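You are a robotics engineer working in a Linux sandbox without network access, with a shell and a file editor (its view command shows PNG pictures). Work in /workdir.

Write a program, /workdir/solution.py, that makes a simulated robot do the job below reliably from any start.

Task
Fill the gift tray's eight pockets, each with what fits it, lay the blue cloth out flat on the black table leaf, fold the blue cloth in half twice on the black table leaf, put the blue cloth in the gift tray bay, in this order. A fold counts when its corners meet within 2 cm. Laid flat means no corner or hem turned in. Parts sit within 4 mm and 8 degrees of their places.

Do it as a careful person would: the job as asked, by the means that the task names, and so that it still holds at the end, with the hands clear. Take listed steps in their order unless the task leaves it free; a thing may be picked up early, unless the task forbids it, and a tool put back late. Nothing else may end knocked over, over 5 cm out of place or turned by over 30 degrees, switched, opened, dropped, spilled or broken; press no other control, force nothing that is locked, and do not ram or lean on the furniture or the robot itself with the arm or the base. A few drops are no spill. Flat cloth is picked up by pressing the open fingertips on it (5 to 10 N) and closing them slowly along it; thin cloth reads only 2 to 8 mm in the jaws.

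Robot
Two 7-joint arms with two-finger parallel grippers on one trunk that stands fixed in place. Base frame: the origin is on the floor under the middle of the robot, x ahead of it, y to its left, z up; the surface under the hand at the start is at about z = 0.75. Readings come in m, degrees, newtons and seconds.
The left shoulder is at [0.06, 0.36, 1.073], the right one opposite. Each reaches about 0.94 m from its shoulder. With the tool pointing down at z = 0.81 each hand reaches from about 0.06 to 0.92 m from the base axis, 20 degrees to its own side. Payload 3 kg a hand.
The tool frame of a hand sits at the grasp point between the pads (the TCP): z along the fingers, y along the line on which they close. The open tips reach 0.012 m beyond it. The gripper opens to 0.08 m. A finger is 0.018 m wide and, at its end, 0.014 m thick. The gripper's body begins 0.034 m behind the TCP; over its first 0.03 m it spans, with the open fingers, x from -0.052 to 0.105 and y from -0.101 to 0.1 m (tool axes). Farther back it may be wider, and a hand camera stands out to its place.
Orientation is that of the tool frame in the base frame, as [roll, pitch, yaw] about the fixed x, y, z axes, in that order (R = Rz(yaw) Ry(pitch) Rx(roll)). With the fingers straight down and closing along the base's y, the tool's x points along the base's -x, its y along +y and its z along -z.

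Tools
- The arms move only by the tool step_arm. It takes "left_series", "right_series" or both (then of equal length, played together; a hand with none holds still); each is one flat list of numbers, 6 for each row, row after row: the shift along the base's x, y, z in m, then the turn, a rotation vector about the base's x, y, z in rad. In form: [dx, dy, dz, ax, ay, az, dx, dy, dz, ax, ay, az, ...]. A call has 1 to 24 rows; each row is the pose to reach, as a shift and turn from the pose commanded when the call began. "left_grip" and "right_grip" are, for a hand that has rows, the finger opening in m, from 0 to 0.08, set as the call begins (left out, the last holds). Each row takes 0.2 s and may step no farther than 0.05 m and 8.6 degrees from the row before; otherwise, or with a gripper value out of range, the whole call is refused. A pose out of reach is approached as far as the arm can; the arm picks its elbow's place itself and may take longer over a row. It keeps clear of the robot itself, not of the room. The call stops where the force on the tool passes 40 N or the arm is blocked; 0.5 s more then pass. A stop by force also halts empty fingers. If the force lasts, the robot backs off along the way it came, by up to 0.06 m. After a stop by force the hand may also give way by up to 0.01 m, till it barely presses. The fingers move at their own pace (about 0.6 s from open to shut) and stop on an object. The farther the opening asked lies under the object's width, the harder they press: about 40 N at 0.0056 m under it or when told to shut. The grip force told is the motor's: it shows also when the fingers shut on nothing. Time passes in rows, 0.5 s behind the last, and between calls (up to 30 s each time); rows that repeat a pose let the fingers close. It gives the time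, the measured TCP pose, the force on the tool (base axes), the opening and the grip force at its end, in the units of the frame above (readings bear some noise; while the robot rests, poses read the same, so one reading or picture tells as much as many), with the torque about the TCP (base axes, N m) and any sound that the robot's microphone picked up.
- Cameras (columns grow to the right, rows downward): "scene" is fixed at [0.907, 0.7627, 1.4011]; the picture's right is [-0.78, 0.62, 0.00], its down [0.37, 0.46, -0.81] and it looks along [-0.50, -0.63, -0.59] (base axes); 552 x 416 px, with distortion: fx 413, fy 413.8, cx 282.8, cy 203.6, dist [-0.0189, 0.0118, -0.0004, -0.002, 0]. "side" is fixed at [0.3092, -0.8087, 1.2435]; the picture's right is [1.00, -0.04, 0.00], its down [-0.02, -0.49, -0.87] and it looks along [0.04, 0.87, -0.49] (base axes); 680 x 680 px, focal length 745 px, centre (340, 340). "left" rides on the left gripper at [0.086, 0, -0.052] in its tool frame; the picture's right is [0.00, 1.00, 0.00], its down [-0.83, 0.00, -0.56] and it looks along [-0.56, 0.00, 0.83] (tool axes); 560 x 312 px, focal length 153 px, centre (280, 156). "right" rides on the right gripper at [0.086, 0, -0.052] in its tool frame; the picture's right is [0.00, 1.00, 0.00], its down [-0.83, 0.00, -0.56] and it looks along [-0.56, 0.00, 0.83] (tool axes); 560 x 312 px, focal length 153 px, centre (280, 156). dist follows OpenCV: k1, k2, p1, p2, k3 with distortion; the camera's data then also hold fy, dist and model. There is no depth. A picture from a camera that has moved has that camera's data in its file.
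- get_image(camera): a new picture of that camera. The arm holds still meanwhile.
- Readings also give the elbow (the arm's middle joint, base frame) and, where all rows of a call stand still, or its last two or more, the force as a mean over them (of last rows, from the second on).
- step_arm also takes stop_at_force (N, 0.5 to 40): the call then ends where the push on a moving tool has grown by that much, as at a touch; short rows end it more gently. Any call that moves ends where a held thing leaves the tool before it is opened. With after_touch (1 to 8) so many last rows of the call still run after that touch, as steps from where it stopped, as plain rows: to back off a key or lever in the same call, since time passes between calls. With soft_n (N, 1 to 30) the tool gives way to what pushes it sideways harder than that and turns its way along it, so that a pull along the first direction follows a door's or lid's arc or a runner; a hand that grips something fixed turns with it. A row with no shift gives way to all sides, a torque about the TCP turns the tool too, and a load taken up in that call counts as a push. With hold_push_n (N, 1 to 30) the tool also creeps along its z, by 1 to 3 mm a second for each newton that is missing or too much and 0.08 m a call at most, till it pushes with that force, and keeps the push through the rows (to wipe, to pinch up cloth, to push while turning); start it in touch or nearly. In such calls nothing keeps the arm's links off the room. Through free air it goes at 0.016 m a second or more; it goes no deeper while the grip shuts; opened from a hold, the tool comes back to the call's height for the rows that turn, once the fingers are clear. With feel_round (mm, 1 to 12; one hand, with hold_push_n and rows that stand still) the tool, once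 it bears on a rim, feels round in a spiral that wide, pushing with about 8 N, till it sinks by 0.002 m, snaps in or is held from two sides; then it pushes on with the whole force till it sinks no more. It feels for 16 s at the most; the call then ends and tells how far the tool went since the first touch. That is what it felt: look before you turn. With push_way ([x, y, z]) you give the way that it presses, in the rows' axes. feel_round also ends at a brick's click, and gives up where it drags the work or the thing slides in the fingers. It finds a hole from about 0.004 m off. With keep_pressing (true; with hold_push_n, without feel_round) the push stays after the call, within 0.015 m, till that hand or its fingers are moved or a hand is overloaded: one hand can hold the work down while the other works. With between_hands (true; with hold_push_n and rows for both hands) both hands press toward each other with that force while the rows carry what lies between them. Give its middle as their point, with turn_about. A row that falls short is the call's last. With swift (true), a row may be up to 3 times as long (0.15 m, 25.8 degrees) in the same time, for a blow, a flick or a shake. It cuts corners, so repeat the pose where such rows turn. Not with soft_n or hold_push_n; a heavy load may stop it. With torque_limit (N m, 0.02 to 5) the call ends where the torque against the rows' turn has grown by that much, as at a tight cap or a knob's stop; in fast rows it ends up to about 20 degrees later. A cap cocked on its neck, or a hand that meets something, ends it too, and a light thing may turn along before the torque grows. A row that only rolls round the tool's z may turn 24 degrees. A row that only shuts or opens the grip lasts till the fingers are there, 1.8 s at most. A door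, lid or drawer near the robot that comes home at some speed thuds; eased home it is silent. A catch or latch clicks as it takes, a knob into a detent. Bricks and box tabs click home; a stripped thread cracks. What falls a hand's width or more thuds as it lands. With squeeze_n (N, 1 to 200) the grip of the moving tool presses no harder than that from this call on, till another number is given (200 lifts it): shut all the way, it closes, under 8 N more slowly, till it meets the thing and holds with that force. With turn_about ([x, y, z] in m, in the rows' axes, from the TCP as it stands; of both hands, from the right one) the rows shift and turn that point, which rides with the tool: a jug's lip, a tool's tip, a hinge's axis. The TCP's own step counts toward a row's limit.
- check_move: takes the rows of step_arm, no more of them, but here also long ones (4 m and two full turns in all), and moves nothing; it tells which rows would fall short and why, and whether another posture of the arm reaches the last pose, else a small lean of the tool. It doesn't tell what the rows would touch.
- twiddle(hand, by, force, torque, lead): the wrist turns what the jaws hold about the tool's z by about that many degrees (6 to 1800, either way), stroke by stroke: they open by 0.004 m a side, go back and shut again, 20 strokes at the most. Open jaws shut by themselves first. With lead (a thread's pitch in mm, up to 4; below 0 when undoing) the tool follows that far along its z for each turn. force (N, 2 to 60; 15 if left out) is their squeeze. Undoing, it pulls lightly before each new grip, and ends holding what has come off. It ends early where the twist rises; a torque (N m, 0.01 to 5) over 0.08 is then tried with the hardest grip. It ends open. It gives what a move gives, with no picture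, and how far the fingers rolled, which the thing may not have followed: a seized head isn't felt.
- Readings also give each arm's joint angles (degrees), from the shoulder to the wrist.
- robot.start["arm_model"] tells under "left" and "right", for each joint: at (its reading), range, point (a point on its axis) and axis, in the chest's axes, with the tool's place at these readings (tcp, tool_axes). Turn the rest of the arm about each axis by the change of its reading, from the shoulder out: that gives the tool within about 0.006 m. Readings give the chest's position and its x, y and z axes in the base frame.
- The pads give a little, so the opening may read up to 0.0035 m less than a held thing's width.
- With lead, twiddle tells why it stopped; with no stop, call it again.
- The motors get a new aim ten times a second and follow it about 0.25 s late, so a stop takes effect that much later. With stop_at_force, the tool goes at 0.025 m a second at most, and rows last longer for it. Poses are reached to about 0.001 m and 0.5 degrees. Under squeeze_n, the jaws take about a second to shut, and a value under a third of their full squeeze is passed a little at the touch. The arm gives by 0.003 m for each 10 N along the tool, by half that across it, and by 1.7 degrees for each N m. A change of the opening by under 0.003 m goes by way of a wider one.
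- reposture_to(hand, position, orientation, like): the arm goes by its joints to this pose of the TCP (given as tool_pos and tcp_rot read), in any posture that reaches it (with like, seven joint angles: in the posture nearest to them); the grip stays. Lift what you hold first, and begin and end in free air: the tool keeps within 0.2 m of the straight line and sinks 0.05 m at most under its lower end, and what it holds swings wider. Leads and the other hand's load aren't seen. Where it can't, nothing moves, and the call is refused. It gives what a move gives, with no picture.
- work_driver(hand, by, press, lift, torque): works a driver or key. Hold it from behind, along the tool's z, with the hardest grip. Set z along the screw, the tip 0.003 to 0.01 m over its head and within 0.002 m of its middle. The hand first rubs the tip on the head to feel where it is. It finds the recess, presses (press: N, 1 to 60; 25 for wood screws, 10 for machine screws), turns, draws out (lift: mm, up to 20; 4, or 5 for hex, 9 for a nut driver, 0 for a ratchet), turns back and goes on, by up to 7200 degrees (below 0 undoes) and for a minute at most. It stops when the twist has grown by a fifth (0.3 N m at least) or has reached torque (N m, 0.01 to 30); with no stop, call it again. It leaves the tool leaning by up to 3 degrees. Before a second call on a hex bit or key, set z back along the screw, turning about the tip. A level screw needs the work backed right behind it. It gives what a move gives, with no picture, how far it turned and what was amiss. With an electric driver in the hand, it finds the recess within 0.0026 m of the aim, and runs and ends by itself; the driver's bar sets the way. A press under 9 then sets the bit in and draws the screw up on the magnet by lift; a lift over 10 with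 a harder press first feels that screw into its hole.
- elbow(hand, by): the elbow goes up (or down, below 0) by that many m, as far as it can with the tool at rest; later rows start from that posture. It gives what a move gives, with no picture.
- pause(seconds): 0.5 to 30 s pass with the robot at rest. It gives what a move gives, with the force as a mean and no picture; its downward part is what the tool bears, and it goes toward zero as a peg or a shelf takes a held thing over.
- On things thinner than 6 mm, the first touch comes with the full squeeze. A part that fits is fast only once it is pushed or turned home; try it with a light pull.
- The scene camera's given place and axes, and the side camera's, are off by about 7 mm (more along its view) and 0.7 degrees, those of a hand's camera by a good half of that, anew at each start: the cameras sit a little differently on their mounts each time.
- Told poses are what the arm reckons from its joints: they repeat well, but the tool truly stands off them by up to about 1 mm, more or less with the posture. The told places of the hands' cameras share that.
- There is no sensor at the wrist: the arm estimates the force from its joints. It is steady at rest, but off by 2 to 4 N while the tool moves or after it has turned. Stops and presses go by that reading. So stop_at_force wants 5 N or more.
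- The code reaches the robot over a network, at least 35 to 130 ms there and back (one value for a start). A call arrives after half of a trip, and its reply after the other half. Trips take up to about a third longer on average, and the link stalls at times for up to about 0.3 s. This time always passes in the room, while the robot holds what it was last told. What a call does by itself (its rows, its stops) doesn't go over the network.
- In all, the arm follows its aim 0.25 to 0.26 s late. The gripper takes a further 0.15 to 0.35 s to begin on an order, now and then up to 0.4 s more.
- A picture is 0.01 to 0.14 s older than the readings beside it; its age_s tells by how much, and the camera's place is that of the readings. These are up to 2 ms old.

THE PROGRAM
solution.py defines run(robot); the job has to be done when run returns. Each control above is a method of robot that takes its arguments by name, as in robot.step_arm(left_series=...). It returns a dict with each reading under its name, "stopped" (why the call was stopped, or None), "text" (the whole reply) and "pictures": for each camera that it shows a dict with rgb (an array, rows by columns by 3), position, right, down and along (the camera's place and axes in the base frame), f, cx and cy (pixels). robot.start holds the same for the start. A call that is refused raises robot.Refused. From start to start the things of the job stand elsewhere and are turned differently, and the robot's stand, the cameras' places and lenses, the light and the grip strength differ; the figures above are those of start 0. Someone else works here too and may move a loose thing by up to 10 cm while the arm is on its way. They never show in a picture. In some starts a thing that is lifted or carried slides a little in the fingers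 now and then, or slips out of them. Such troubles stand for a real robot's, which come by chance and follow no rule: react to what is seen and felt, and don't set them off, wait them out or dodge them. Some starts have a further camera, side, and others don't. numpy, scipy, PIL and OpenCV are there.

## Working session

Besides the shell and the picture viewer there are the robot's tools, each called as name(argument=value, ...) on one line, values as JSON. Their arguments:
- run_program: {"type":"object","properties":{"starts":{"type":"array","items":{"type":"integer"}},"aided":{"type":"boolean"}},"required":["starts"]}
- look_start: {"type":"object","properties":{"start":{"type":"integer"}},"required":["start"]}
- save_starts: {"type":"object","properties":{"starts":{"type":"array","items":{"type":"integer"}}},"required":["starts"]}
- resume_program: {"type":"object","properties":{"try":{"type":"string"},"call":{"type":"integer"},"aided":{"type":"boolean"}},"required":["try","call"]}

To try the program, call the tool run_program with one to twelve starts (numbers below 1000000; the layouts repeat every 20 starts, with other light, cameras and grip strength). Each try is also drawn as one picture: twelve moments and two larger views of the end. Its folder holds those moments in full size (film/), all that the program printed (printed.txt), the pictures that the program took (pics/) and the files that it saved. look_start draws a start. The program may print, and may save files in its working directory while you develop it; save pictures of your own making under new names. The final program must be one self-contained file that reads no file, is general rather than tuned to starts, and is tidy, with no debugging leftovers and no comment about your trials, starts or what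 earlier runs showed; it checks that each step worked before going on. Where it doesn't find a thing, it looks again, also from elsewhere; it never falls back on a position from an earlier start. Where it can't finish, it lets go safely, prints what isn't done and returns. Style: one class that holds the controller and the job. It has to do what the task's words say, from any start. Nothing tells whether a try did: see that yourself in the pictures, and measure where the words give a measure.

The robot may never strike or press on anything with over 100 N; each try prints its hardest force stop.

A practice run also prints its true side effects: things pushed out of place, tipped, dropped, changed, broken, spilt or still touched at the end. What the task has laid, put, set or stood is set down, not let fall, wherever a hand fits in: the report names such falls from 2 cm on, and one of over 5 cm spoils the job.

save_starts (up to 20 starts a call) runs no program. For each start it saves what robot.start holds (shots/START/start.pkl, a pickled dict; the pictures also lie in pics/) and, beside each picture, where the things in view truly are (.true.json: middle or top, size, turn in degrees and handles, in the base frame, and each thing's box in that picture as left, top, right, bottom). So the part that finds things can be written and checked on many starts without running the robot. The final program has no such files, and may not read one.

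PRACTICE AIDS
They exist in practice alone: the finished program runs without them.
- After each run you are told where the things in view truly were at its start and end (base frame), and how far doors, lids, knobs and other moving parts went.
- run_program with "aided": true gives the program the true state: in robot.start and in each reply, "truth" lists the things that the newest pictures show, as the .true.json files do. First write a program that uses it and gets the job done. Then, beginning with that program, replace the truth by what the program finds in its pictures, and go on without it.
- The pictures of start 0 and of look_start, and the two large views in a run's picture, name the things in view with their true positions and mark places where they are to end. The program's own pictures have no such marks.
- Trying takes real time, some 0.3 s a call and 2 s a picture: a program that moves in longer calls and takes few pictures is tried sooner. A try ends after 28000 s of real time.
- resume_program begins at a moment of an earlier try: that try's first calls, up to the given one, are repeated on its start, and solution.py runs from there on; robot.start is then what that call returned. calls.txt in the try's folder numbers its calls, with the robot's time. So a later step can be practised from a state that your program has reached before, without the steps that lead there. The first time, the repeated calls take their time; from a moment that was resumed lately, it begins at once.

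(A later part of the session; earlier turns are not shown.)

run_program(starts=[21,22,23,24,25,26,28,29,33,34,38,39], aided=true)

```text
start 21: the program ran to its end; ended at 46 s after 35 calls; force stops 0; side effects: none; picture: runs/021_start21/film.png
truly, at the start (base frame, m): gift tray middle [0.601, -0.296, 0.758], turned -176.0 degrees; cleaner bottle middle [0.518, 0.28, 0.763], turned 78.0 degrees; mini driver middle [0.681, 0.234, 0.758], turned 26.0 degrees; lens brush middle [0.726, 0.116, 0.759], turned 73.0 degrees; gel pot middle [0.786, 0.15, 0.761], turned 84.0 degrees; pad pot middle [0.609, 0.414, 0.76], turned 111.0 degrees; screw vial middle [0.75, 0.051, 0.763], turned -114.0 degrees; hook box middle [0.592, 0.196, 0.759], turned 142.0 degrees; wax cube middle [0.597, 0.361, 0.761], turned 139.0 degrees; blue cloth middle [0.561, 0.006, 0.766], its own corners [[0.554, 0.106, 0.751], [0.539, 0.008, 0.751], [0.509, -0.045, 0.753], [0.6, 0.002, 0.75]], 26% lying open; black table leaf top [0.618, 0.0, 0.75], turned -90.0 degrees; gift tray bay top [0.604, -0.355, 0.753], turned -176.0 degrees; left temple arm middle [0.85, -0.159, 0.779], turned to -0.0 degrees (shut 85.0, open 0.0); box near end wall middle [0.846, 0.166, 0.806], turned to 3.0 degrees (shut 0.0, open 90.0); corner tab middle [0.854, 0.212, 0.805], turned to 0.0 degrees (shut 0.0, open 90.0); box near end wall middle [0.845, 0.163, 0.803], turned to 0.0 degrees (shut 0.0, open 90.0)
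truly, at the end (base frame, m): gift tray middle [0.601, -0.296, 0.758], turned -176.0 degrees; cleaner bottle middle [0.518, 0.28, 0.763], turned 78.0 degrees; mini driver middle [0.681, 0.234, 0.758], turned 26.0 degrees; lens brush middle [0.726, 0.116, 0.759], turned 73.0 degrees; gel pot middle [0.786, 0.15, 0.761], turned 84.0 degrees; pad pot middle [0.609, 0.414, 0.76], turned 111.0 degrees; screw vial middle [0.75, 0.051, 0.763], turned -114.0 degrees; hook box middle [0.592, 0.196, 0.759], turned 142.0 degrees; wax cube middle [0.597, 0.361, 0.761], turned 139.0 degrees; blue cloth middle [0.561, 0.006, 0.766], its own corners [[0.554, 0.106, 0.751], [0.539, 0.008, 0.751], [0.509, -0.045, 0.753], [0.6, 0.002, 0.75]], 26% lying open; black table leaf top [0.618, 0.0, 0.75], turned -90.0 degrees; gift tray bay top [0.604, -0.355, 0.753], turned -176.0 degrees; torn plastic bag middle [0.766, 0.534, 0.752], its own corners [[0.721, 0.433, 0.752], [0.813, 0.433, 0.751], [0.813, 0.643, 0.753], [0.721, 0.643, 0.753]], 100% lying open; lid ear middle [0.846, 0.416, 0.814], turned to 90.0 degrees (shut 0.0, open 90.0); box near end wall middle [0.841, 0.403, 0.766], turned to 90.0 degrees (shut 0.0, open 90.0); corner tab middle [0.843, 0.417, 0.769], turned to 90.0 degrees (shut 0.0, open 90.0)
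truly, parts that move: left temple arm turns from 85 (shut) to 0 (open) degrees: -0 at the start, -0 to -0 on the way, -0 at the end; box near end wall turns from 0 (shut) to 90 (open) degrees: 3 at the start, 3 to 3 on the way, 3 at the end; corner tab turns from 0 (shut) to 90 (open) degrees: 0 at the start, 0 to 90 on the way, 90 at the end; box near end wall turns from 0 (shut) to 90 (open) degrees: 0 at the start, 0 to 0 on the way, 0 at the end; corner tab turns from 0 (shut) to 90 (open) degrees: 0 at the start, 0 to 5 on the way, 0 at the end; lid ear turns from 0 (shut) to 90 (open) degrees: 0 at the start, 0 to 0 on the way, 0 at the end; corner tab turns from 0 (shut) to 90 (open) degrees: 0 at the start, 0 to 0 on the way, 0 at the end; lid ear turns from 0 (shut) to 90 (open) degrees: 0 at the start, 0 to 0 on the way, 0 at the end
9 screw vial left [0.7509, 0.0527, 0.8411] [0.75, 0.051, 0.763] [21.8, 53.8, 3.2, 70.1, -3.2, 56.3, 91.4]
10 lens brush left [0.725, 0.1149, 0.8391] [0.726, 0.116, 0.759] [19.2, 44.4, 1.4, 87.6, -1.6, 48.0, 94.2]
11 gel pot left [0.7863, 0.149, 0.8401] [0.786, 0.15, 0.761] [16.9, 53.8, -1.1, 70.2, 1.3, 56.0, 99.7]
12 hook box left [0.5917, 0.1955, 0.8401] [0.592, 0.196, 0.759] [-7.1, 25.0, 23.4, 125.4, -18.4, 32.6, -8.1]
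13 mini driver left [0.6812, 0.2333, 0.8397] [0.681, 0.234, 0.758] [2.7, 33.3, 9.3, 108.0, -7.7, 39.5, 42.7]
14 cleaner bottle left [0.5182, 0.2798, 0.8405] [0.518, 0.28, 0.763] [9.8, 11.9, 0.1, 144.5, 0.4, 23.2, 87.9]
15 wax cube left [0.5972, 0.3603, 0.8401] [0.597, 0.361, 0.761] [-19.0, 21.6, 18.0, 129.7, -13.1, 30.3, -32.0]
16 pad pot left [0.6101, 0.4134, 0.8399] [0.609, 0.414, 0.76] [-27.9, 24.1, 21.5, 126.3, -16.5, 32.1, -63.4]
real 34.293582916259766 1797993506.0934646

start 22: the program ran to its end; ended at 51 s after 37 calls; force stops 0; side effects: none; picture: runs/021_start22/film.png
truly, at the start (base frame, m): gift tray middle [0.501, -0.394, 0.758], turned -176.0 degrees; cleaner bottle middle [0.571, 0.392, 0.763], turned 175.0 degrees; mini driver middle [0.433, 0.393, 0.758], turned 110.0 degrees; lens brush middle [0.416, 0.202, 0.759], turned 98.0 degrees; gel pot middle [0.563, 0.184, 0.761], turned 15.0 degrees; pad pot middle [0.623, 0.299, 0.76], turned -106.0 degrees; screw vial middle [0.623, 0.068, 0.763], turned 162.0 degrees; hook box middle [0.526, 0.094, 0.759], turned 95.0 degrees; wax cube middle [0.553, 0.3, 0.761], turned 92.0 degrees; blue cloth middle [0.475, -0.06, 0.765], its own corners [[0.442, 0.041, 0.751], [0.433, -0.061, 0.752], [0.502, -0.201, 0.751], [0.554, -0.002, 0.751]], 36% lying open; black table leaf top [0.518, 0.0, 0.75], turned -90.0 degrees; gift tray bay top [0.504, -0.453, 0.753], turned -176.0 degrees; box near end wall middle [0.746, 0.166, 0.806], turned to 3.0 degrees (shut 0.0, open 90.0); box near end wall middle [0.745, 0.164, 0.803], turned to 0.0 degrees (shut 0.0, open 90.0); corner tab middle [0.741, 0.119, 0.807], turned to 5.0 degrees (shut 0.0, open 90.0); corner tab middle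 [0.754, 0.212, 0.805], turned to 0.0 degrees (shut 0.0, open 90.0)
truly, at the end (base frame, m): gift tray middle [0.501, -0.394, 0.758], turned -176.0 degrees; cleaner bottle middle [0.571, 0.392, 0.763], turned 175.0 degrees; mini driver middle [0.433, 0.393, 0.758], turned 110.0 degrees; lens brush middle [0.416, 0.202, 0.759], turned 98.0 degrees; gel pot middle [0.563, 0.184, 0.761], turned 15.0 degrees; pad pot middle [0.623, 0.299, 0.76], turned -106.0 degrees; screw vial middle [0.623, 0.068, 0.763], turned 162.0 degrees; hook box middle [0.526, 0.094, 0.759], turned 95.0 degrees; wax cube middle [0.553, 0.3, 0.761], turned 92.0 degrees; blue cloth middle [0.475, -0.06, 0.765], its own corners [[0.442, 0.041, 0.751], [0.433, -0.061, 0.752], [0.502, -0.201, 0.751], [0.554, -0.002, 0.751]], 36% lying open; black table leaf top [0.518, 0.0, 0.75], turned -90.0 degrees; gift tray bay top [0.504, -0.453, 0.753], turned -176.0 degrees; torn plastic bag middle [0.666, 0.534, 0.752], its own corners [[0.621, 0.433, 0.752], [0.713, 0.433, 0.751], [0.713, 0.643, 0.753], [0.621, 0.643, 0.753]], 100% lying open; lid ear middle [0.746, 0.416, 0.814], turned to 90.0 degrees (shut 0.0, open 90.0); box near end wall middle [0.741, 0.403, 0.766], turned to 90.0 degrees (shut 0.0, open 90.0); corner tab middle [0.743, 0.389, 0.769], turned to 90.0 degrees (shut 0.0, open 90.0)
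truly, parts that move: box near end wall turns from 0 (shut) to 90 (open) degrees: 3 at the start, 3 to 3 on the way, 3 at the end; box near end wall turns from 0 (shut) to 90 (open) degrees: 0 at the start, 0 to 0 on the way, 0 at the end; corner tab turns from 0 (shut) to 90 (open) degrees: 5 at the start, 0 to 5 on the way, 0 at the end; lid ear turns from 0 (shut) to 90 (open) degrees: 0 at the start, 0 to 0 on the way, 0 at the end; lid ear turns from 0 (shut) to 90 (open) degrees: 0 at the start, 0 to 0 on the way, 0 at the end; corner tab turns from 0 (shut) to 90 (open) degrees: 0 at the start, 0 to 0 on the way, 0 at the end; lid ear turns from 0 (shut) to 90 (open) degrees: 90 at the start, 90 to 90 on the way, 90 at the end; corner tab turns from 0 (shut) to 90 (open) degrees: 0 at the start, 0 to 90 on the way, 90 at the end
9 screw vial right [0.6229, 0.0684, 0.8403] [0.623, 0.068, 0.763] [21.6, 46.0, 19.3, 87.4, -17.9, 49.8, 65.0]
10 hook box right [0.5256, 0.0941, 0.8402] [0.526, 0.094, 0.759] [61.7, 36.9, -18.9, 103.6, 17.2, 42.4, 118.6]
11 gel pot left [0.5625, 0.184, 0.8393] [0.563, 0.184, 0.761] [13.5, 20.2, 5.5, 130.7, -4.2, 29.4, 37.3]
12 lens brush right [0.416, 0.2024, 0.8401] [0.416, 0.202, 0.759] [90.8, 45.5, -38.2, 98.1, 35.5, 49.4, 119.0]
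13 pad pot left [0.6231, 0.2978, 0.8394] [0.623, 0.299, 0.76] [6.9, 24.1, -0.6, 123.6, 0.2, 32.4, 80.2]
14 wax cube left [0.5531, 0.3, 0.8399] [0.553, 0.3, 0.761] [-22.6, 18.0, 27.5, 137.5, -18.5, 27.7, -67.9]
15 cleaner bottle left [0.5708, 0.3917, 0.8403] [0.571, 0.392, 0.763] [-15.0, 17.8, 10.8, 134.9, -6.6, 27.9, -3.8]
16 mini driver left [0.4333, 0.3933, 0.8404] [0.433, 0.393, 0.758] [-26.7, 1.3, 21.3, 160.9, -1.4, 17.7, -74.0]
real 47.874128580093384 1797993454.5933518

start 23: the program ran to its end; ended at 53 s after 37 calls; force stops 0; side effects: none; picture: runs/021_start23/film.png
truly, at the start (base frame, m): gift tray middle [0.48, -0.348, 0.758], turned 6.0 degrees; cleaner bottle middle [0.388, 0.038, 0.763], turned 84.0 degrees; mini driver middle [0.472, 0.251, 0.758], turned -21.0 degrees; lens brush middle [0.527, 0.126, 0.759], turned -108.0 degrees; gel pot middle [0.653, 0.066, 0.761], turned 140.0 degrees; pad pot middle [0.672, 0.167, 0.76], turned -132.0 degrees; screw vial middle [0.548, 0.396, 0.763], turned 73.0 degrees; hook box middle [0.485, 0.342, 0.759], turned -152.0 degrees; wax cube middle [0.6, 0.17, 0.761], turned -30.0 degrees; blue cloth middle [0.566, -0.02, 0.765], its own corners [[0.513, 0.067, 0.758], [0.512, -0.047, 0.752], [0.579, -0.131, 0.751], [0.638, 0.053, 0.767]], 36% lying open; black table leaf top [0.518, 0.0, 0.75], turned -90.0 degrees; gift tray bay top [0.473, -0.289, 0.753], turned 6.0 degrees; left temple arm middle [0.75, -0.159, 0.779], turned to -0.0 degrees (shut 85.0, open 0.0); right temple arm middle [0.848, -0.248, 0.78], turned to 0.0 degrees (shut 88.0, open 0.0); box near end wall middle [0.746, 0.166, 0.806], turned to 3.0 degrees (shut 0.0, open 90.0); box near end wall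 middle [0.745, 0.164, 0.803], turned to 0.0 degrees (shut 0.0, open 90.0)
truly, at the end (base frame, m): gift tray middle [0.48, -0.348, 0.758], turned 6.0 degrees; cleaner bottle middle [0.388, 0.038, 0.763], turned 84.0 degrees; mini driver middle [0.472, 0.251, 0.758], turned -21.0 degrees; lens brush middle [0.527, 0.126, 0.759], turned -108.0 degrees; gel pot middle [0.653, 0.066, 0.761], turned 140.0 degrees; pad pot middle [0.672, 0.167, 0.76], turned -132.0 degrees; screw vial middle [0.548, 0.396, 0.763], turned 73.0 degrees; hook box middle [0.485, 0.342, 0.759], turned -152.0 degrees; wax cube middle [0.6, 0.17, 0.761], turned -30.0 degrees; blue cloth middle [0.566, -0.02, 0.765], its own corners [[0.513, 0.067, 0.758], [0.512, -0.047, 0.752], [0.579, -0.131, 0.751], [0.638, 0.053, 0.767]], 36% lying open; black table leaf top [0.518, 0.0, 0.75], turned -90.0 degrees; gift tray bay top [0.473, -0.289, 0.753], turned 6.0 degrees; lid ear middle [0.746, 0.416, 0.814], turned to 90.0 degrees (shut 0.0, open 90.0); torn plastic bag middle [0.665, 0.534, 0.752], its own corners [[0.621, 0.433, 0.752], [0.713, 0.433, 0.751], [0.713, 0.643, 0.753], [0.621, 0.643, 0.753]], 100% lying open; box near end wall middle [0.741, 0.404, 0.766], turned to 90.0 degrees (shut 0.0, open 90.0); corner tab middle [0.743, 0.39, 0.769], turned to 90.0 degrees (shut 0.0, open 90.0)
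truly, parts that move: left temple arm turns from 85 (shut) to 0 (open) degrees: -0 at the start, -0 to -0 on the way, -0 at the end; right temple arm turns from 88 (shut) to 0 (open) degrees: 0 at the start, 0 to 0 on the way, 0 at the end; box near end wall turns from 0 (shut) to 90 (open) degrees: 3 at the start, 3 to 3 on the way, 3 at the end; box near end wall turns from 0 (shut) to 90 (open) degrees: 0 at the start, 0 to 0 on the way, 0 at the end; lid ear turns from 0 (shut) to 90 (open) degrees: 0 at the start, 0 to 0 on the way, 0 at the end; corner tab turns from 0 (shut) to 90 (open) degrees: 0 at the start, 0 to 5 on the way, 0 at the end; lid ear turns from 0 (shut) to 90 (open) degrees: 0 at the start, 0 to 0 on the way, 0 at the end; corner tab turns from 0 (shut) to 90 (open) degrees: 0 at the start, 0 to 0 on the way, 0 at the end
9 cleaner bottle right [0.3882, 0.0381, 0.8404] [0.388, 0.038, 0.763] [7.2, 24.3, 40.8, 132.8, -30.9, 32.1, -11.9]
10 gel pot left [0.6514, 0.0682, 0.8409] [0.653, 0.066, 0.761] [20.4, 36.6, 6.4, 101.7, -5.5, 42.1, -10.5]
11 lens brush right [0.5263, 0.1262, 0.8399] [0.527, 0.126, 0.759] [14.1, 46.5, 37.6, 96.0, -35.5, 50.0, -5.3]
12 pad pot left [0.6721, 0.1661, 0.8398] [0.672, 0.167, 0.76] [15.6, 34.2, 2.1, 105.8, -1.7, 40.6, 66.7]
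13 wax cube left [0.6002, 0.1679, 0.839] [0.6, 0.17, 0.761] [2.4, 26.2, 16.7, 121.9, -13.3, 33.6, -1.3]
14 mini driver left [0.4716, 0.2518, 0.8399] [0.472, 0.251, 0.758] [-3.5, 7.7, 17.0, 151.6, -6.8, 21.0, -1.1]
15 hook box left [0.4853, 0.3421, 0.84] [0.485, 0.342, 0.759] [-5.3, 7.5, 7.2, 151.5, -2.1, 21.2, 31.8]
16 screw vial left [0.5473, 0.396, 0.8401] [0.548, 0.396, 0.763] [-2.5, 14.8, -1.6, 139.4, 0.9, 26.0, 68.2]
real 34.97668242454529 1797993505.9233656

start 24: the program ran to its end; ended at 45 s after 37 calls; force stops 0; side effects: none; picture: runs/021_start24/film.png
truly, at the start (base frame, m): gift tray middle [0.431, -0.321, 0.758], turned 2.0 degrees; cleaner bottle middle [0.399, 0.472, 0.763], turned 42.0 degrees; mini driver middle [0.379, 0.371, 0.758], turned -107.0 degrees; lens brush middle [0.381, 0.275, 0.759], turned -5.0 degrees; gel pot middle [0.418, 0.161, 0.761], turned -15.0 degrees; pad pot middle [0.572, 0.244, 0.76], turned 84.0 degrees; screw vial middle [0.562, 0.06, 0.763], turned -175.0 degrees; hook box middle [0.64, 0.258, 0.759], turned 76.0 degrees; wax cube middle [0.519, 0.473, 0.761], turned -125.0 degrees; blue cloth middle [0.447, 0.013, 0.765], its own corners [[0.418, 0.115, 0.751], [0.424, -0.003, 0.752], [0.398, -0.062, 0.752], [0.484, 0.005, 0.751]], 30% lying open; black table leaf top [0.468, 0.05, 0.75], turned -90.0 degrees; gift tray bay top [0.428, -0.262, 0.753], turned 2.0 degrees; box near end wall middle [0.696, 0.216, 0.806], turned to 3.0 degrees (shut 0.0, open 90.0); corner tab middle [0.704, 0.262, 0.805], turned to 0.0 degrees (shut 0.0, open 90.0); box near end wall middle [0.695, 0.214, 0.803], turned to 0.0 degrees (shut 0.0, open 90.0); corner tab middle [0.703, 0.26, 0.803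], turned to 0.0 degrees (shut 0.0, open 90.0)
truly, at the end (base frame, m): gift tray middle [0.431, -0.321, 0.758], turned 2.0 degrees; cleaner bottle middle [0.399, 0.472, 0.763], turned 42.0 degrees; mini driver middle [0.379, 0.371, 0.758], turned -107.0 degrees; lens brush middle [0.381, 0.275, 0.759], turned -5.0 degrees; gel pot middle [0.418, 0.161, 0.761], turned -15.0 degrees; pad pot middle [0.572, 0.244, 0.76], turned 84.0 degrees; screw vial middle [0.562, 0.06, 0.763], turned -175.0 degrees; hook box middle [0.64, 0.258, 0.759], turned 76.0 degrees; wax cube middle [0.519, 0.473, 0.761], turned -125.0 degrees; blue cloth middle [0.447, 0.013, 0.765], its own corners [[0.418, 0.115, 0.751], [0.424, -0.003, 0.752], [0.398, -0.062, 0.752], [0.484, 0.005, 0.751]], 30% lying open; black table leaf top [0.468, 0.05, 0.75], turned -90.0 degrees; gift tray bay top [0.428, -0.262, 0.753], turned 2.0 degrees; torn plastic bag middle [0.615, 0.584, 0.752], its own corners [[0.571, 0.483, 0.752], [0.663, 0.483, 0.751], [0.663, 0.693, 0.753], [0.571, 0.693, 0.753]], 100% lying open; lid ear middle [0.696, 0.466, 0.814], turned to 90.0 degrees (shut 0.0, open 90.0); box near end wall middle [0.691, 0.454, 0.766], turned to 90.0 degrees (shut 0.0, open 90.0); corner tab middle [0.693, 0.467, 0.769], turned to 90.0 degrees (shut 0.0, open 90.0)
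truly, parts that move: box near end wall turns from 0 (shut) to 90 (open) degrees: 3 at the start, 3 to 3 on the way, 3 at the end; corner tab turns from 0 (shut) to 90 (open) degrees: 0 at the start, 0 to 5 on the way, 0 at the end; box near end wall turns from 0 (shut) to 90 (open) degrees: 0 at the start, 0 to 0 on the way, 0 at the end; corner tab turns from 0 (shut) to 90 (open) degrees: 0 at the start, 0 to 0 on the way, 0 at the end; lid ear turns from 0 (shut) to 90 (open) degrees: 0 at the start, 0 to 0 on the way, 0 at the end; lid ear turns from 0 (shut) to 90 (open) degrees: 0 at the start, 0 to 0 on the way, 0 at the end; left temple arm turns from 85 (shut) to 0 (open) degrees: -0 at the start, -0 to -0 on the way, -0 at the end; lid ear turns from 0 (shut) to 90 (open) degrees: 90 at the start, 90 to 90 on the way, 90 at the end
9 screw vial right [0.5614, 0.0601, 0.8403] [0.562, 0.06, 0.763] [13.4, 40.2, 29.3, 102.0, -26.5, 44.8, 51.1]
10 gel pot right [0.4184, 0.1608, 0.8398] [0.418, 0.161, 0.761] [30.4, 36.1, 26.5, 107.9, -23.8, 41.4, 86.0]
11 pad pot left [0.5723, 0.2439, 0.8407] [0.572, 0.244, 0.76] [6.9, 19.1, 5.5, 132.4, -4.2, 28.7, 100.0]
12 hook box left [0.6396, 0.2579, 0.8394] [0.64, 0.258, 0.759] [4.1, 27.1, 5.9, 118.7, -4.7, 34.7, 89.3]
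13 lens brush right [0.3804, 0.2747, 0.8401] [0.381, 0.275, 0.759] [40.2, 49.4, 29.2, 85.6, -27.8, 52.5, 83.1]
14 mini driver left [0.3786, 0.3705, 0.8401] [0.379, 0.371, 0.758] [-19.2, -6.1, 19.6, 170.6, 7.1, 15.2, 66.6]
15 cleaner bottle left [0.3988, 0.4724, 0.8401] [0.399, 0.472, 0.763] [-25.5, -0.9, 7.2, 163.8, 0.9, 17.2, 22.7]
16 wax cube left [0.5191, 0.4733, 0.8408] [0.519, 0.473, 0.761] [-20.9, 12.9, 6.5, 142.5, -3.3, 24.8, 43.4]
real 32.55494976043701 1797993510.5907366

start 25: the program ran to its end; ended at 55 s after 37 calls; force stops 0; side effects: none; picture: runs/021_start25/film.png
truly, at the start (base frame, m): gift tray middle [0.426, -0.285, 0.758], turned 166.0 degrees; cleaner bottle middle [0.419, 0.17, 0.763], turned -120.0 degrees; mini driver middle [0.55, 0.384, 0.758], turned 95.0 degrees; lens brush middle [0.613, 0.249, 0.759], turned 14.0 degrees; gel pot middle [0.432, 0.323, 0.761], turned 164.0 degrees; pad pot middle [0.348, 0.289, 0.76], turned 175.0 degrees; screw vial middle [0.607, 0.09, 0.763], turned -82.0 degrees; hook box middle [0.513, 0.243, 0.759], turned 151.0 degrees; wax cube middle [0.566, 0.029, 0.761], turned 156.0 degrees; blue cloth middle [0.46, 0.022, 0.764], its own corners [[0.436, 0.116, 0.751], [0.443, 0.012, 0.75], [0.505, -0.105, 0.751], [0.529, 0.103, 0.751]], 39% lying open; black table leaf top [0.468, 0.05, 0.75], turned -90.0 degrees; gift tray bay top [0.411, -0.342, 0.753], turned 166.0 degrees; corner tab middle [0.691, 0.169, 0.807], turned to 5.0 degrees (shut 0.0, open 90.0); corner tab middle [0.691, 0.166, 0.804], turned to 0.0 degrees (shut 0.0, open 90.0); box near end wall middle [0.696, 0.216, 0.806], turned to 3.0 degrees (shut 0.0, open 90.0); box near end wall middle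 [0.695, 0.214, 0.803], turned to 0.0 degrees (shut 0.0, open 90.0)
truly, at the end (base frame, m): gift tray middle [0.426, -0.285, 0.758], turned 166.0 degrees; cleaner bottle middle [0.419, 0.17, 0.763], turned -120.0 degrees; mini driver middle [0.55, 0.384, 0.758], turned 95.0 degrees; lens brush middle [0.613, 0.249, 0.759], turned 14.0 degrees; gel pot middle [0.432, 0.323, 0.761], turned 164.0 degrees; pad pot middle [0.348, 0.289, 0.76], turned 175.0 degrees; screw vial middle [0.607, 0.09, 0.763], turned -82.0 degrees; hook box middle [0.513, 0.243, 0.759], turned 151.0 degrees; wax cube middle [0.566, 0.029, 0.761], turned 156.0 degrees; blue cloth middle [0.46, 0.022, 0.764], its own corners [[0.436, 0.116, 0.751], [0.443, 0.012, 0.75], [0.505, -0.105, 0.751], [0.529, 0.103, 0.751]], 39% lying open; black table leaf top [0.468, 0.05, 0.75], turned -90.0 degrees; gift tray bay top [0.411, -0.342, 0.753], turned 166.0 degrees; corner tab middle [0.693, 0.439, 0.769], turned to 90.0 degrees (shut 0.0, open 90.0); lid ear middle [0.696, 0.466, 0.814], turned to 90.0 degrees (shut 0.0, open 90.0); box near end wall middle [0.691, 0.453, 0.766], turned to 90.0 degrees (shut 0.0, open 90.0); corner tab middle [0.693, 0.467, 0.769], turned to 90.0 degrees (shut 0.0, open 90.0)
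truly, parts that move: corner tab turns from 0 (shut) to 90 (open) degrees: 5 at the start, 0 to 5 on the way, 0 at the end; corner tab turns from 0 (shut) to 90 (open) degrees: 0 at the start, 0 to 0 on the way, 0 at the end; box near end wall turns from 0 (shut) to 90 (open) degrees: 3 at the start, 3 to 3 on the way, 3 at the end; box near end wall turns from 0 (shut) to 90 (open) degrees: 0 at the start, 0 to 0 on the way, 0 at the end; lid ear turns from 0 (shut) to 90 (open) degrees: 0 at the start, 0 to 0 on the way, 0 at the end; lid ear turns from 0 (shut) to 90 (open) degrees: 0 at the start, 0 to 0 on the way, 0 at the end; left temple arm turns from 85 (shut) to 0 (open) degrees: -0 at the start, -0 to -0 on the way, -0 at the end; right temple arm turns from 88 (shut) to 0 (open) degrees: 0 at the start, 0 to 0 on the way, 0 at the end
9 wax cube right [0.5656, 0.0297, 0.8407] [0.566, 0.029, 0.761] [19.5, 35.2, 19.2, 106.6, -16.6, 41.0, 72.2]
10 screw vial right [0.6072, 0.09, 0.8397] [0.607, 0.09, 0.763] [43.7, 44.5, -5.2, 87.4, 4.9, 48.4, 119.0]
11 cleaner bottle right [0.4193, 0.1703, 0.8402] [0.419, 0.17, 0.763] [37.6, 35.5, 19.5, 106.3, -17.6, 40.9, 7.1]
12 hook box left [0.5134, 0.2436, 0.84] [0.513, 0.243, 0.759] [13.5, 12.4, 0.8, 143.5, -0.7, 24.2, -13.9]
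13 lens brush left [0.6133, 0.2509, 0.84] [0.613, 0.249, 0.759] [17.6, 23.9, -6.3, 124.1, 5.0, 32.4, 21.4]
14 pad pot right [0.3496, 0.288, 0.8404] [0.348, 0.289, 0.76] [50.3, 46.3, 19.3, 86.9, -18.0, 49.7, 80.8]
15 gel pot left [0.432, 0.3219, 0.8402] [0.432, 0.323, 0.761] [17.4, 1.2, -11.3, 161.0, 1.3, 17.7, -11.0]
16 mini driver left [0.5493, 0.3822, 0.8398] [0.55, 0.384, 0.758] [2.4, 14.9, -4.7, 139.5, 3.2, 25.4, -89.8]
real 49.17105150222778 1797993458.1047199

start 26: the program ran to its end; ended at 49 s after 35 calls; force stops 0; side effects: none; picture: runs/021_start26/film.png
truly, at the start (base frame, m): gift tray middle [0.389, -0.338, 0.758], turned 3.0 degrees; cleaner bottle middle [0.33, 0.39, 0.763], turned -174.0 degrees; mini driver middle [0.341, 0.51, 0.758], turned 68.0 degrees; lens brush middle [0.563, 0.141, 0.759], turned -96.0 degrees; gel pot middle [0.496, 0.373, 0.761], turned 3.0 degrees; pad pot middle [0.279, 0.334, 0.76], turned -123.0 degrees; screw vial middle [0.574, 0.288, 0.763], turned -46.0 degrees; hook box middle [0.338, 0.236, 0.759], turned -13.0 degrees; wax cube middle [0.295, -0.015, 0.761], turned 41.0 degrees; blue cloth middle [0.452, 0.026, 0.766], its own corners [[0.393, 0.118, 0.751], [0.427, 0.004, 0.752], [0.448, -0.039, 0.774], [0.494, 0.109, 0.751]], 31% lying open; black table leaf top [0.418, 0.05, 0.75], turned -90.0 degrees; gift tray bay top [0.386, -0.279, 0.753], turned 3.0 degrees; lid ear middle [0.662, 0.306, 0.804], turned to 0.0 degrees (shut 0.0, open 90.0); corner tab middle [0.654, 0.262, 0.805], turned to 0.0 degrees (shut 0.0, open 90.0); tuck flap middle [0.725, 0.47, 0.843], turned to 90.0 degrees (shut 0.0, open 105.0); lid ear middle [0.646, 0.466, 0.814], turned to 90.0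 degrees (shut 0.0, open 90.0)
truly, at the end (base frame, m): gift tray middle [0.389, -0.338, 0.758], turned 3.0 degrees; cleaner bottle middle [0.33, 0.39, 0.763], turned -174.0 degrees; mini driver middle [0.341, 0.51, 0.758], turned 68.0 degrees; lens brush middle [0.563, 0.141, 0.759], turned -96.0 degrees; gel pot middle [0.496, 0.373, 0.761], turned 3.0 degrees; pad pot middle [0.279, 0.334, 0.76], turned -123.0 degrees; screw vial middle [0.574, 0.288, 0.763], turned -46.0 degrees; hook box middle [0.338, 0.236, 0.759], turned -13.0 degrees; wax cube middle [0.295, -0.015, 0.761], turned 41.0 degrees; blue cloth middle [0.452, 0.026, 0.766], its own corners [[0.393, 0.118, 0.751], [0.427, 0.004, 0.752], [0.448, -0.039, 0.774], [0.494, 0.109, 0.751]], 31% lying open; black table leaf top [0.418, 0.05, 0.75], turned -90.0 degrees; gift tray bay top [0.386, -0.279, 0.753], turned 3.0 degrees; torn plastic bag middle [0.566, 0.584, 0.752], its own corners [[0.521, 0.483, 0.752], [0.613, 0.483, 0.751], [0.613, 0.693, 0.753], [0.521, 0.693, 0.753]], 100% lying open; lid ear middle [0.646, 0.466, 0.814], turned to 90.0 degrees (shut 0.0, open 90.0); corner tab middle [0.643, 0.467, 0.769], turned to 90.0 degrees (shut 0.0, open 90.0); box near end wall middle [0.641, 0.453, 0.766], turned to 90.0 degrees (shut 0.0, open 90.0)
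truly, parts that move: lid ear turns from 0 (shut) to 90 (open) degrees: 0 at the start, 0 to 0 on the way, 0 at the end; corner tab turns from 0 (shut) to 90 (open) degrees: 0 at the start, 0 to 90 on the way, 90 at the end; tuck flap turns from 0 (shut) to 105 (open) degrees: 90 at the start, 90 to 90 on the way, 90 at the end; lid ear turns from 0 (shut) to 90 (open) degrees: 90 at the start, 90 to 90 on the way, 90 at the end; corner tab turns from 0 (shut) to 90 (open) degrees: 0 at the start, 0 to 5 on the way, 0 at the end; box near end wall turns from 0 (shut) to 90 (open) degrees: 3 at the start, 0 to 90 on the way, 90 at the end; lid ear turns from 0 (shut) to 90 (open) degrees: 0 at the start, 0 to 90 on the way, 90 at the end; left temple arm turns from 85 (shut) to 0 (open) degrees: -0 at the start, -0 to -0 on the way, -0 at the end
9 wax cube right [0.2943, -0.0156, 0.8399] [0.295, -0.015, 0.761] [6.5, 9.6, 45.6, 152.7, -18.9, 21.5, 28.3]
10 lens brush right [0.5627, 0.1406, 0.8397] [0.563, 0.141, 0.759] [16.2, 51.9, 36.8, 85.8, -35.5, 54.3, -20.4]
11 hook box right [0.3378, 0.236, 0.8402] [0.338, 0.236, 0.759] [44.1, 38.9, 23.1, 101.6, -21.2, 43.8, 91.2]
12 screw vial left [0.5734, 0.2883, 0.8399] [0.574, 0.288, 0.763] [8.9, 18.4, -0.9, 133.5, 0.8, 28.4, -38.7]
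13 pad pot left [0.3143, 0.329, 0.8397] [0.279, 0.334, 0.76] [129.7, 71.0, -87.7, 173.7, 89.9, 70.9, 1.6]
14 gel pot left [0.4966, 0.3731, 0.8398] [0.496, 0.373, 0.761] [87.4, 73.0, -82.9, 142.0, 84.5, 72.2, -61.8]
15 cleaner bottle left [0.3303, 0.3905, 0.8403] [0.33, 0.39, 0.763] [112.8, 70.6, -87.5, 171.2, 89.5, 70.2, -63.9]
16 mini driver left [0.3411, 0.51, 0.8398] [0.341, 0.51, 0.758] [80.7, 72.0, -86.1, 162.8, 88.2, 71.8, -25.0]
real 42.78000783920288 1797993457.022795

start 28: the program ran to its end; ended at 45 s after 35 calls; force stops 0; side effects: none; picture: runs/021_start28/film.png
truly, at the start (base frame, m): gift tray middle [0.495, -0.509, 0.758], turned -173.0 degrees; cleaner bottle middle [0.447, 0.441, 0.763], turned 103.0 degrees; mini driver middle [0.594, 0.075, 0.758], turned -168.0 degrees; lens brush middle [0.667, 0.197, 0.759], turned -154.0 degrees; gel pot middle [0.559, 0.206, 0.761], turned -43.0 degrees; pad pot middle [0.474, 0.174, 0.76], turned 143.0 degrees; screw vial middle [0.588, 0.267, 0.763], turned -54.0 degrees; hook box middle [0.482, 0.097, 0.759], turned -51.0 degrees; wax cube middle [0.616, 0.015, 0.761], turned 106.0 degrees; blue cloth middle [0.494, -0.054, 0.766], its own corners [[0.422, 0.04, 0.77], [0.461, -0.063, 0.752], [0.477, -0.172, 0.751], [0.587, 0.004, 0.751]], 37% lying open; black table leaf top [0.518, -0.05, 0.75], turned -90.0 degrees; gift tray bay top [0.503, -0.568, 0.753], turned -173.0 degrees; corner tab middle [0.741, 0.069, 0.807], turned to 5.0 degrees (shut 0.0, open 90.0); box near end wall middle [0.746, 0.116, 0.806], turned to 3.0 degrees (shut 0.0, open 90.0); corner tab middle [0.741, 0.067, 0.804], turned to 0.0 degrees (shut 0.0, open 90.0); corner tab middle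 [0.754, 0.162, 0.805], turned to 0.0 degrees (shut 0.0, open 90.0)
truly, at the end (base frame, m): gift tray middle [0.495, -0.509, 0.758], turned -173.0 degrees; cleaner bottle middle [0.447, 0.441, 0.763], turned 103.0 degrees; mini driver middle [0.594, 0.075, 0.758], turned -168.0 degrees; lens brush middle [0.667, 0.197, 0.759], turned -154.0 degrees; gel pot middle [0.559, 0.206, 0.761], turned -43.0 degrees; pad pot middle [0.474, 0.174, 0.76], turned 143.0 degrees; screw vial middle [0.588, 0.267, 0.763], turned -54.0 degrees; hook box middle [0.482, 0.097, 0.759], turned -51.0 degrees; wax cube middle [0.616, 0.015, 0.761], turned 106.0 degrees; blue cloth middle [0.494, -0.054, 0.766], its own corners [[0.422, 0.04, 0.77], [0.461, -0.063, 0.752], [0.477, -0.172, 0.751], [0.587, 0.004, 0.751]], 37% lying open; black table leaf top [0.518, -0.05, 0.75], turned -90.0 degrees; gift tray bay top [0.503, -0.568, 0.753], turned -173.0 degrees; torn plastic bag middle [0.665, 0.484, 0.752], its own corners [[0.621, 0.383, 0.752], [0.713, 0.383, 0.751], [0.713, 0.593, 0.753], [0.621, 0.593, 0.753]], 100% lying open; lid ear middle [0.746, 0.366, 0.814], turned to 90.0 degrees (shut 0.0, open 90.0); corner tab middle [0.743, 0.367, 0.769], turned to 90.0 degrees (shut 0.0, open 90.0); box near end wall middle [0.741, 0.354, 0.766], turned to 90.0 degrees (shut 0.0, open 90.0)
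truly, parts that move: corner tab turns from 0 (shut) to 90 (open) degrees: 5 at the start, 0 to 5 on the way, 0 at the end; box near end wall turns from 0 (shut) to 90 (open) degrees: 3 at the start, 3 to 90 on the way, 90 at the end; corner tab turns from 0 (shut) to 90 (open) degrees: 0 at the start, 0 to 0 on the way, 0 at the end; lid ear turns from 0 (shut) to 90 (open) degrees: 90 at the start, 90 to 90 on the way, 90 at the end; lid ear turns from 0 (shut) to 90 (open) degrees: 0 at the start, 0 to 0 on the way, 0 at the end; corner tab turns from 0 (shut) to 90 (open) degrees: 0 at the start, 0 to 90 on the way, 90 at the end; tuck flap turns from 0 (shut) to 105 (open) degrees: 90 at the start, 90 to 90 on the way, 90 at the end; lid ear turns from 0 (shut) to 90 (open) degrees: 90 at the start, 0 to 90 on the way, 90 at the end
9 wax cube right [0.6161, 0.0151, 0.841] [0.616, 0.015, 0.761] [22.1, 38.8, 13.3, 98.8, -12.0, 43.5, 115.2]
10 mini driver right [0.5942, 0.0749, 0.8404] [0.594, 0.075, 0.758] [16.1, 45.0, 27.5, 92.6, -25.8, 49.0, 41.6]
11 hook box right [0.4819, 0.0965, 0.8405] [0.482, 0.097, 0.759] [29.3, 32.6, 18.6, 111.1, -15.9, 38.5, 108.9]
12 pad pot right [0.4743, 0.1743, 0.8403] [0.474, 0.174, 0.76] [34.2, 41.2, 20.5, 96.6, -18.6, 45.7, 100.2]
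13 lens brush left [0.6673, 0.1991, 0.8408] [0.667, 0.197, 0.759] [14.5, 31.9, 0.3, 109.7, -0.4, 38.4, 41.1]
14 gel pot left [0.5586, 0.2054, 0.8386] [0.559, 0.206, 0.761] [2.6, 19.4, 13.7, 132.9, -9.6, 28.5, -18.9]
15 screw vial left [0.5877, 0.2664, 0.8406] [0.588, 0.267, 0.763] [-5.0, 21.0, 14.2, 130.0, -10.1, 30.1, -37.1]
16 cleaner bottle left [0.4466, 0.4412, 0.8407] [0.447, 0.441, 0.763] [-26.4, 3.8, 13.9, 157.1, -2.3, 19.3, -87.3]
real 44.74832844734192 1797993454.5981443

start 29: the program ran to its end; ended at 46 s after 35 calls; force stops 0; side effects: none; picture: runs/021_start29/film.png
truly, at the start (base frame, m): gift tray middle [0.436, -0.423, 0.758], turned -3.0 degrees; cleaner bottle middle [0.479, 0.351, 0.763], turned -85.0 degrees; mini driver middle [0.505, 0.148, 0.758], turned -69.0 degrees; lens brush middle [0.592, 0.221, 0.759], turned 118.0 degrees; gel pot middle [0.367, 0.185, 0.761], turned -79.0 degrees; pad pot middle [0.565, 0.146, 0.76], turned 17.0 degrees; screw vial middle [0.437, 0.116, 0.763], turned 13.0 degrees; hook box middle [0.492, 0.016, 0.759], turned -179.0 degrees; wax cube middle [0.565, 0.051, 0.761], turned 136.0 degrees; blue cloth middle [0.468, -0.099, 0.767], its own corners [[0.469, -0.002, 0.751], [0.446, -0.102, 0.751], [0.422, -0.148, 0.751], [0.508, -0.093, 0.75]], 25% lying open; black table leaf top [0.468, -0.05, 0.75], turned -90.0 degrees; gift tray bay top [0.439, -0.364, 0.753], turned -3.0 degrees; corner tab middle [0.704, 0.162, 0.805], turned to 0.0 degrees (shut 0.0, open 90.0); lid ear middle [0.712, 0.207, 0.804], turned to 0.0 degrees (shut 0.0, open 90.0); box near end wall middle [0.696, 0.116, 0.806], turned to 3.0 degrees (shut 0.0, open 90.0); corner tab middle [0.691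, 0.069, 0.807], turned to 5.0 degrees (shut 0.0, open 90.0)
truly, at the end (base frame, m): gift tray middle [0.436, -0.423, 0.758], turned -3.0 degrees; cleaner bottle middle [0.479, 0.351, 0.763], turned -85.0 degrees; mini driver middle [0.505, 0.148, 0.758], turned -69.0 degrees; lens brush middle [0.592, 0.221, 0.759], turned 118.0 degrees; gel pot middle [0.367, 0.185, 0.761], turned -79.0 degrees; pad pot middle [0.565, 0.146, 0.76], turned 17.0 degrees; screw vial middle [0.437, 0.116, 0.763], turned 13.0 degrees; hook box middle [0.492, 0.016, 0.759], turned -179.0 degrees; wax cube middle [0.565, 0.051, 0.761], turned 136.0 degrees; blue cloth middle [0.468, -0.099, 0.767], its own corners [[0.469, -0.002, 0.751], [0.446, -0.102, 0.751], [0.422, -0.148, 0.751], [0.508, -0.093, 0.75]], 25% lying open; black table leaf top [0.468, -0.05, 0.75], turned -90.0 degrees; gift tray bay top [0.439, -0.364, 0.753], turned -3.0 degrees; torn plastic bag middle [0.615, 0.484, 0.752], its own corners [[0.571, 0.383, 0.752], [0.663, 0.383, 0.751], [0.663, 0.593, 0.753], [0.571, 0.593, 0.753]], 100% lying open; lid ear middle [0.696, 0.366, 0.814], turned to 90.0 degrees (shut 0.0, open 90.0); box near end wall middle [0.691, 0.354, 0.766], turned to 90.0 degrees (shut 0.0, open 90.0); corner tab middle [0.693, 0.34, 0.769], turned to 90.0 degrees (shut 0.0, open 90.0)
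truly, parts that move: corner tab turns from 0 (shut) to 90 (open) degrees: 0 at the start, 0 to 5 on the way, 0 at the end; lid ear turns from 0 (shut) to 90 (open) degrees: 0 at the start, 0 to 90 on the way, 90 at the end; box near end wall turns from 0 (shut) to 90 (open) degrees: 3 at the start, 0 to 90 on the way, 90 at the end; lid ear turns from 0 (shut) to 90 (open) degrees: 90 at the start, 90 to 90 on the way, 90 at the end; lid ear turns from 0 (shut) to 90 (open) degrees: 0 at the start, 0 to 0 on the way, 0 at the end; tuck flap turns from 0 (shut) to 105 (open) degrees: 90 at the start, 90 to 90 on the way, 90 at the end; corner tab turns from 0 (shut) to 90 (open) degrees: 0 at the start, 0 to 90 on the way, 90 at the end; corner tab turns from 0 (shut) to 90 (open) degrees: 0 at the start, 0 to 0 on the way, 0 at the end
9 hook box right [0.4922, 0.0153, 0.8401] [0.492, 0.016, 0.759] [10.3, 28.9, 30.2, 121.3, -24.3, 36.1, 56.5]
10 wax cube right [0.5649, 0.0507, 0.8397] [0.565, 0.051, 0.761] [20.2, 37.3, 20.5, 103.5, -18.2, 42.4, 94.5]
11 screw vial right [0.4372, 0.1162, 0.8403] [0.437, 0.116, 0.763] [19.1, 34.9, 33.5, 113.1, -29.1, 40.7, 57.5]
12 pad pot right [0.5644, 0.1456, 0.8397] [0.565, 0.146, 0.76] [21.9, 50.4, 29.9, 84.1, -28.4, 53.6, 42.9]
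13 mini driver right [0.5051, 0.1486, 0.8404] [0.505, 0.148, 0.758] [47.0, 39.0, 2.0, 97.2, -1.5, 44.0, 118.7]
14 gel pot right [0.3677, 0.1848, 0.8401] [0.367, 0.185, 0.761] [95.0, 38.8, -36.6, 108.7, 32.9, 43.5, 118.6]
15 lens brush left [0.5922, 0.2233, 0.8402] [0.592, 0.221, 0.759] [12.8, 21.9, 1.6, 127.4, -1.0, 30.6, -46.8]
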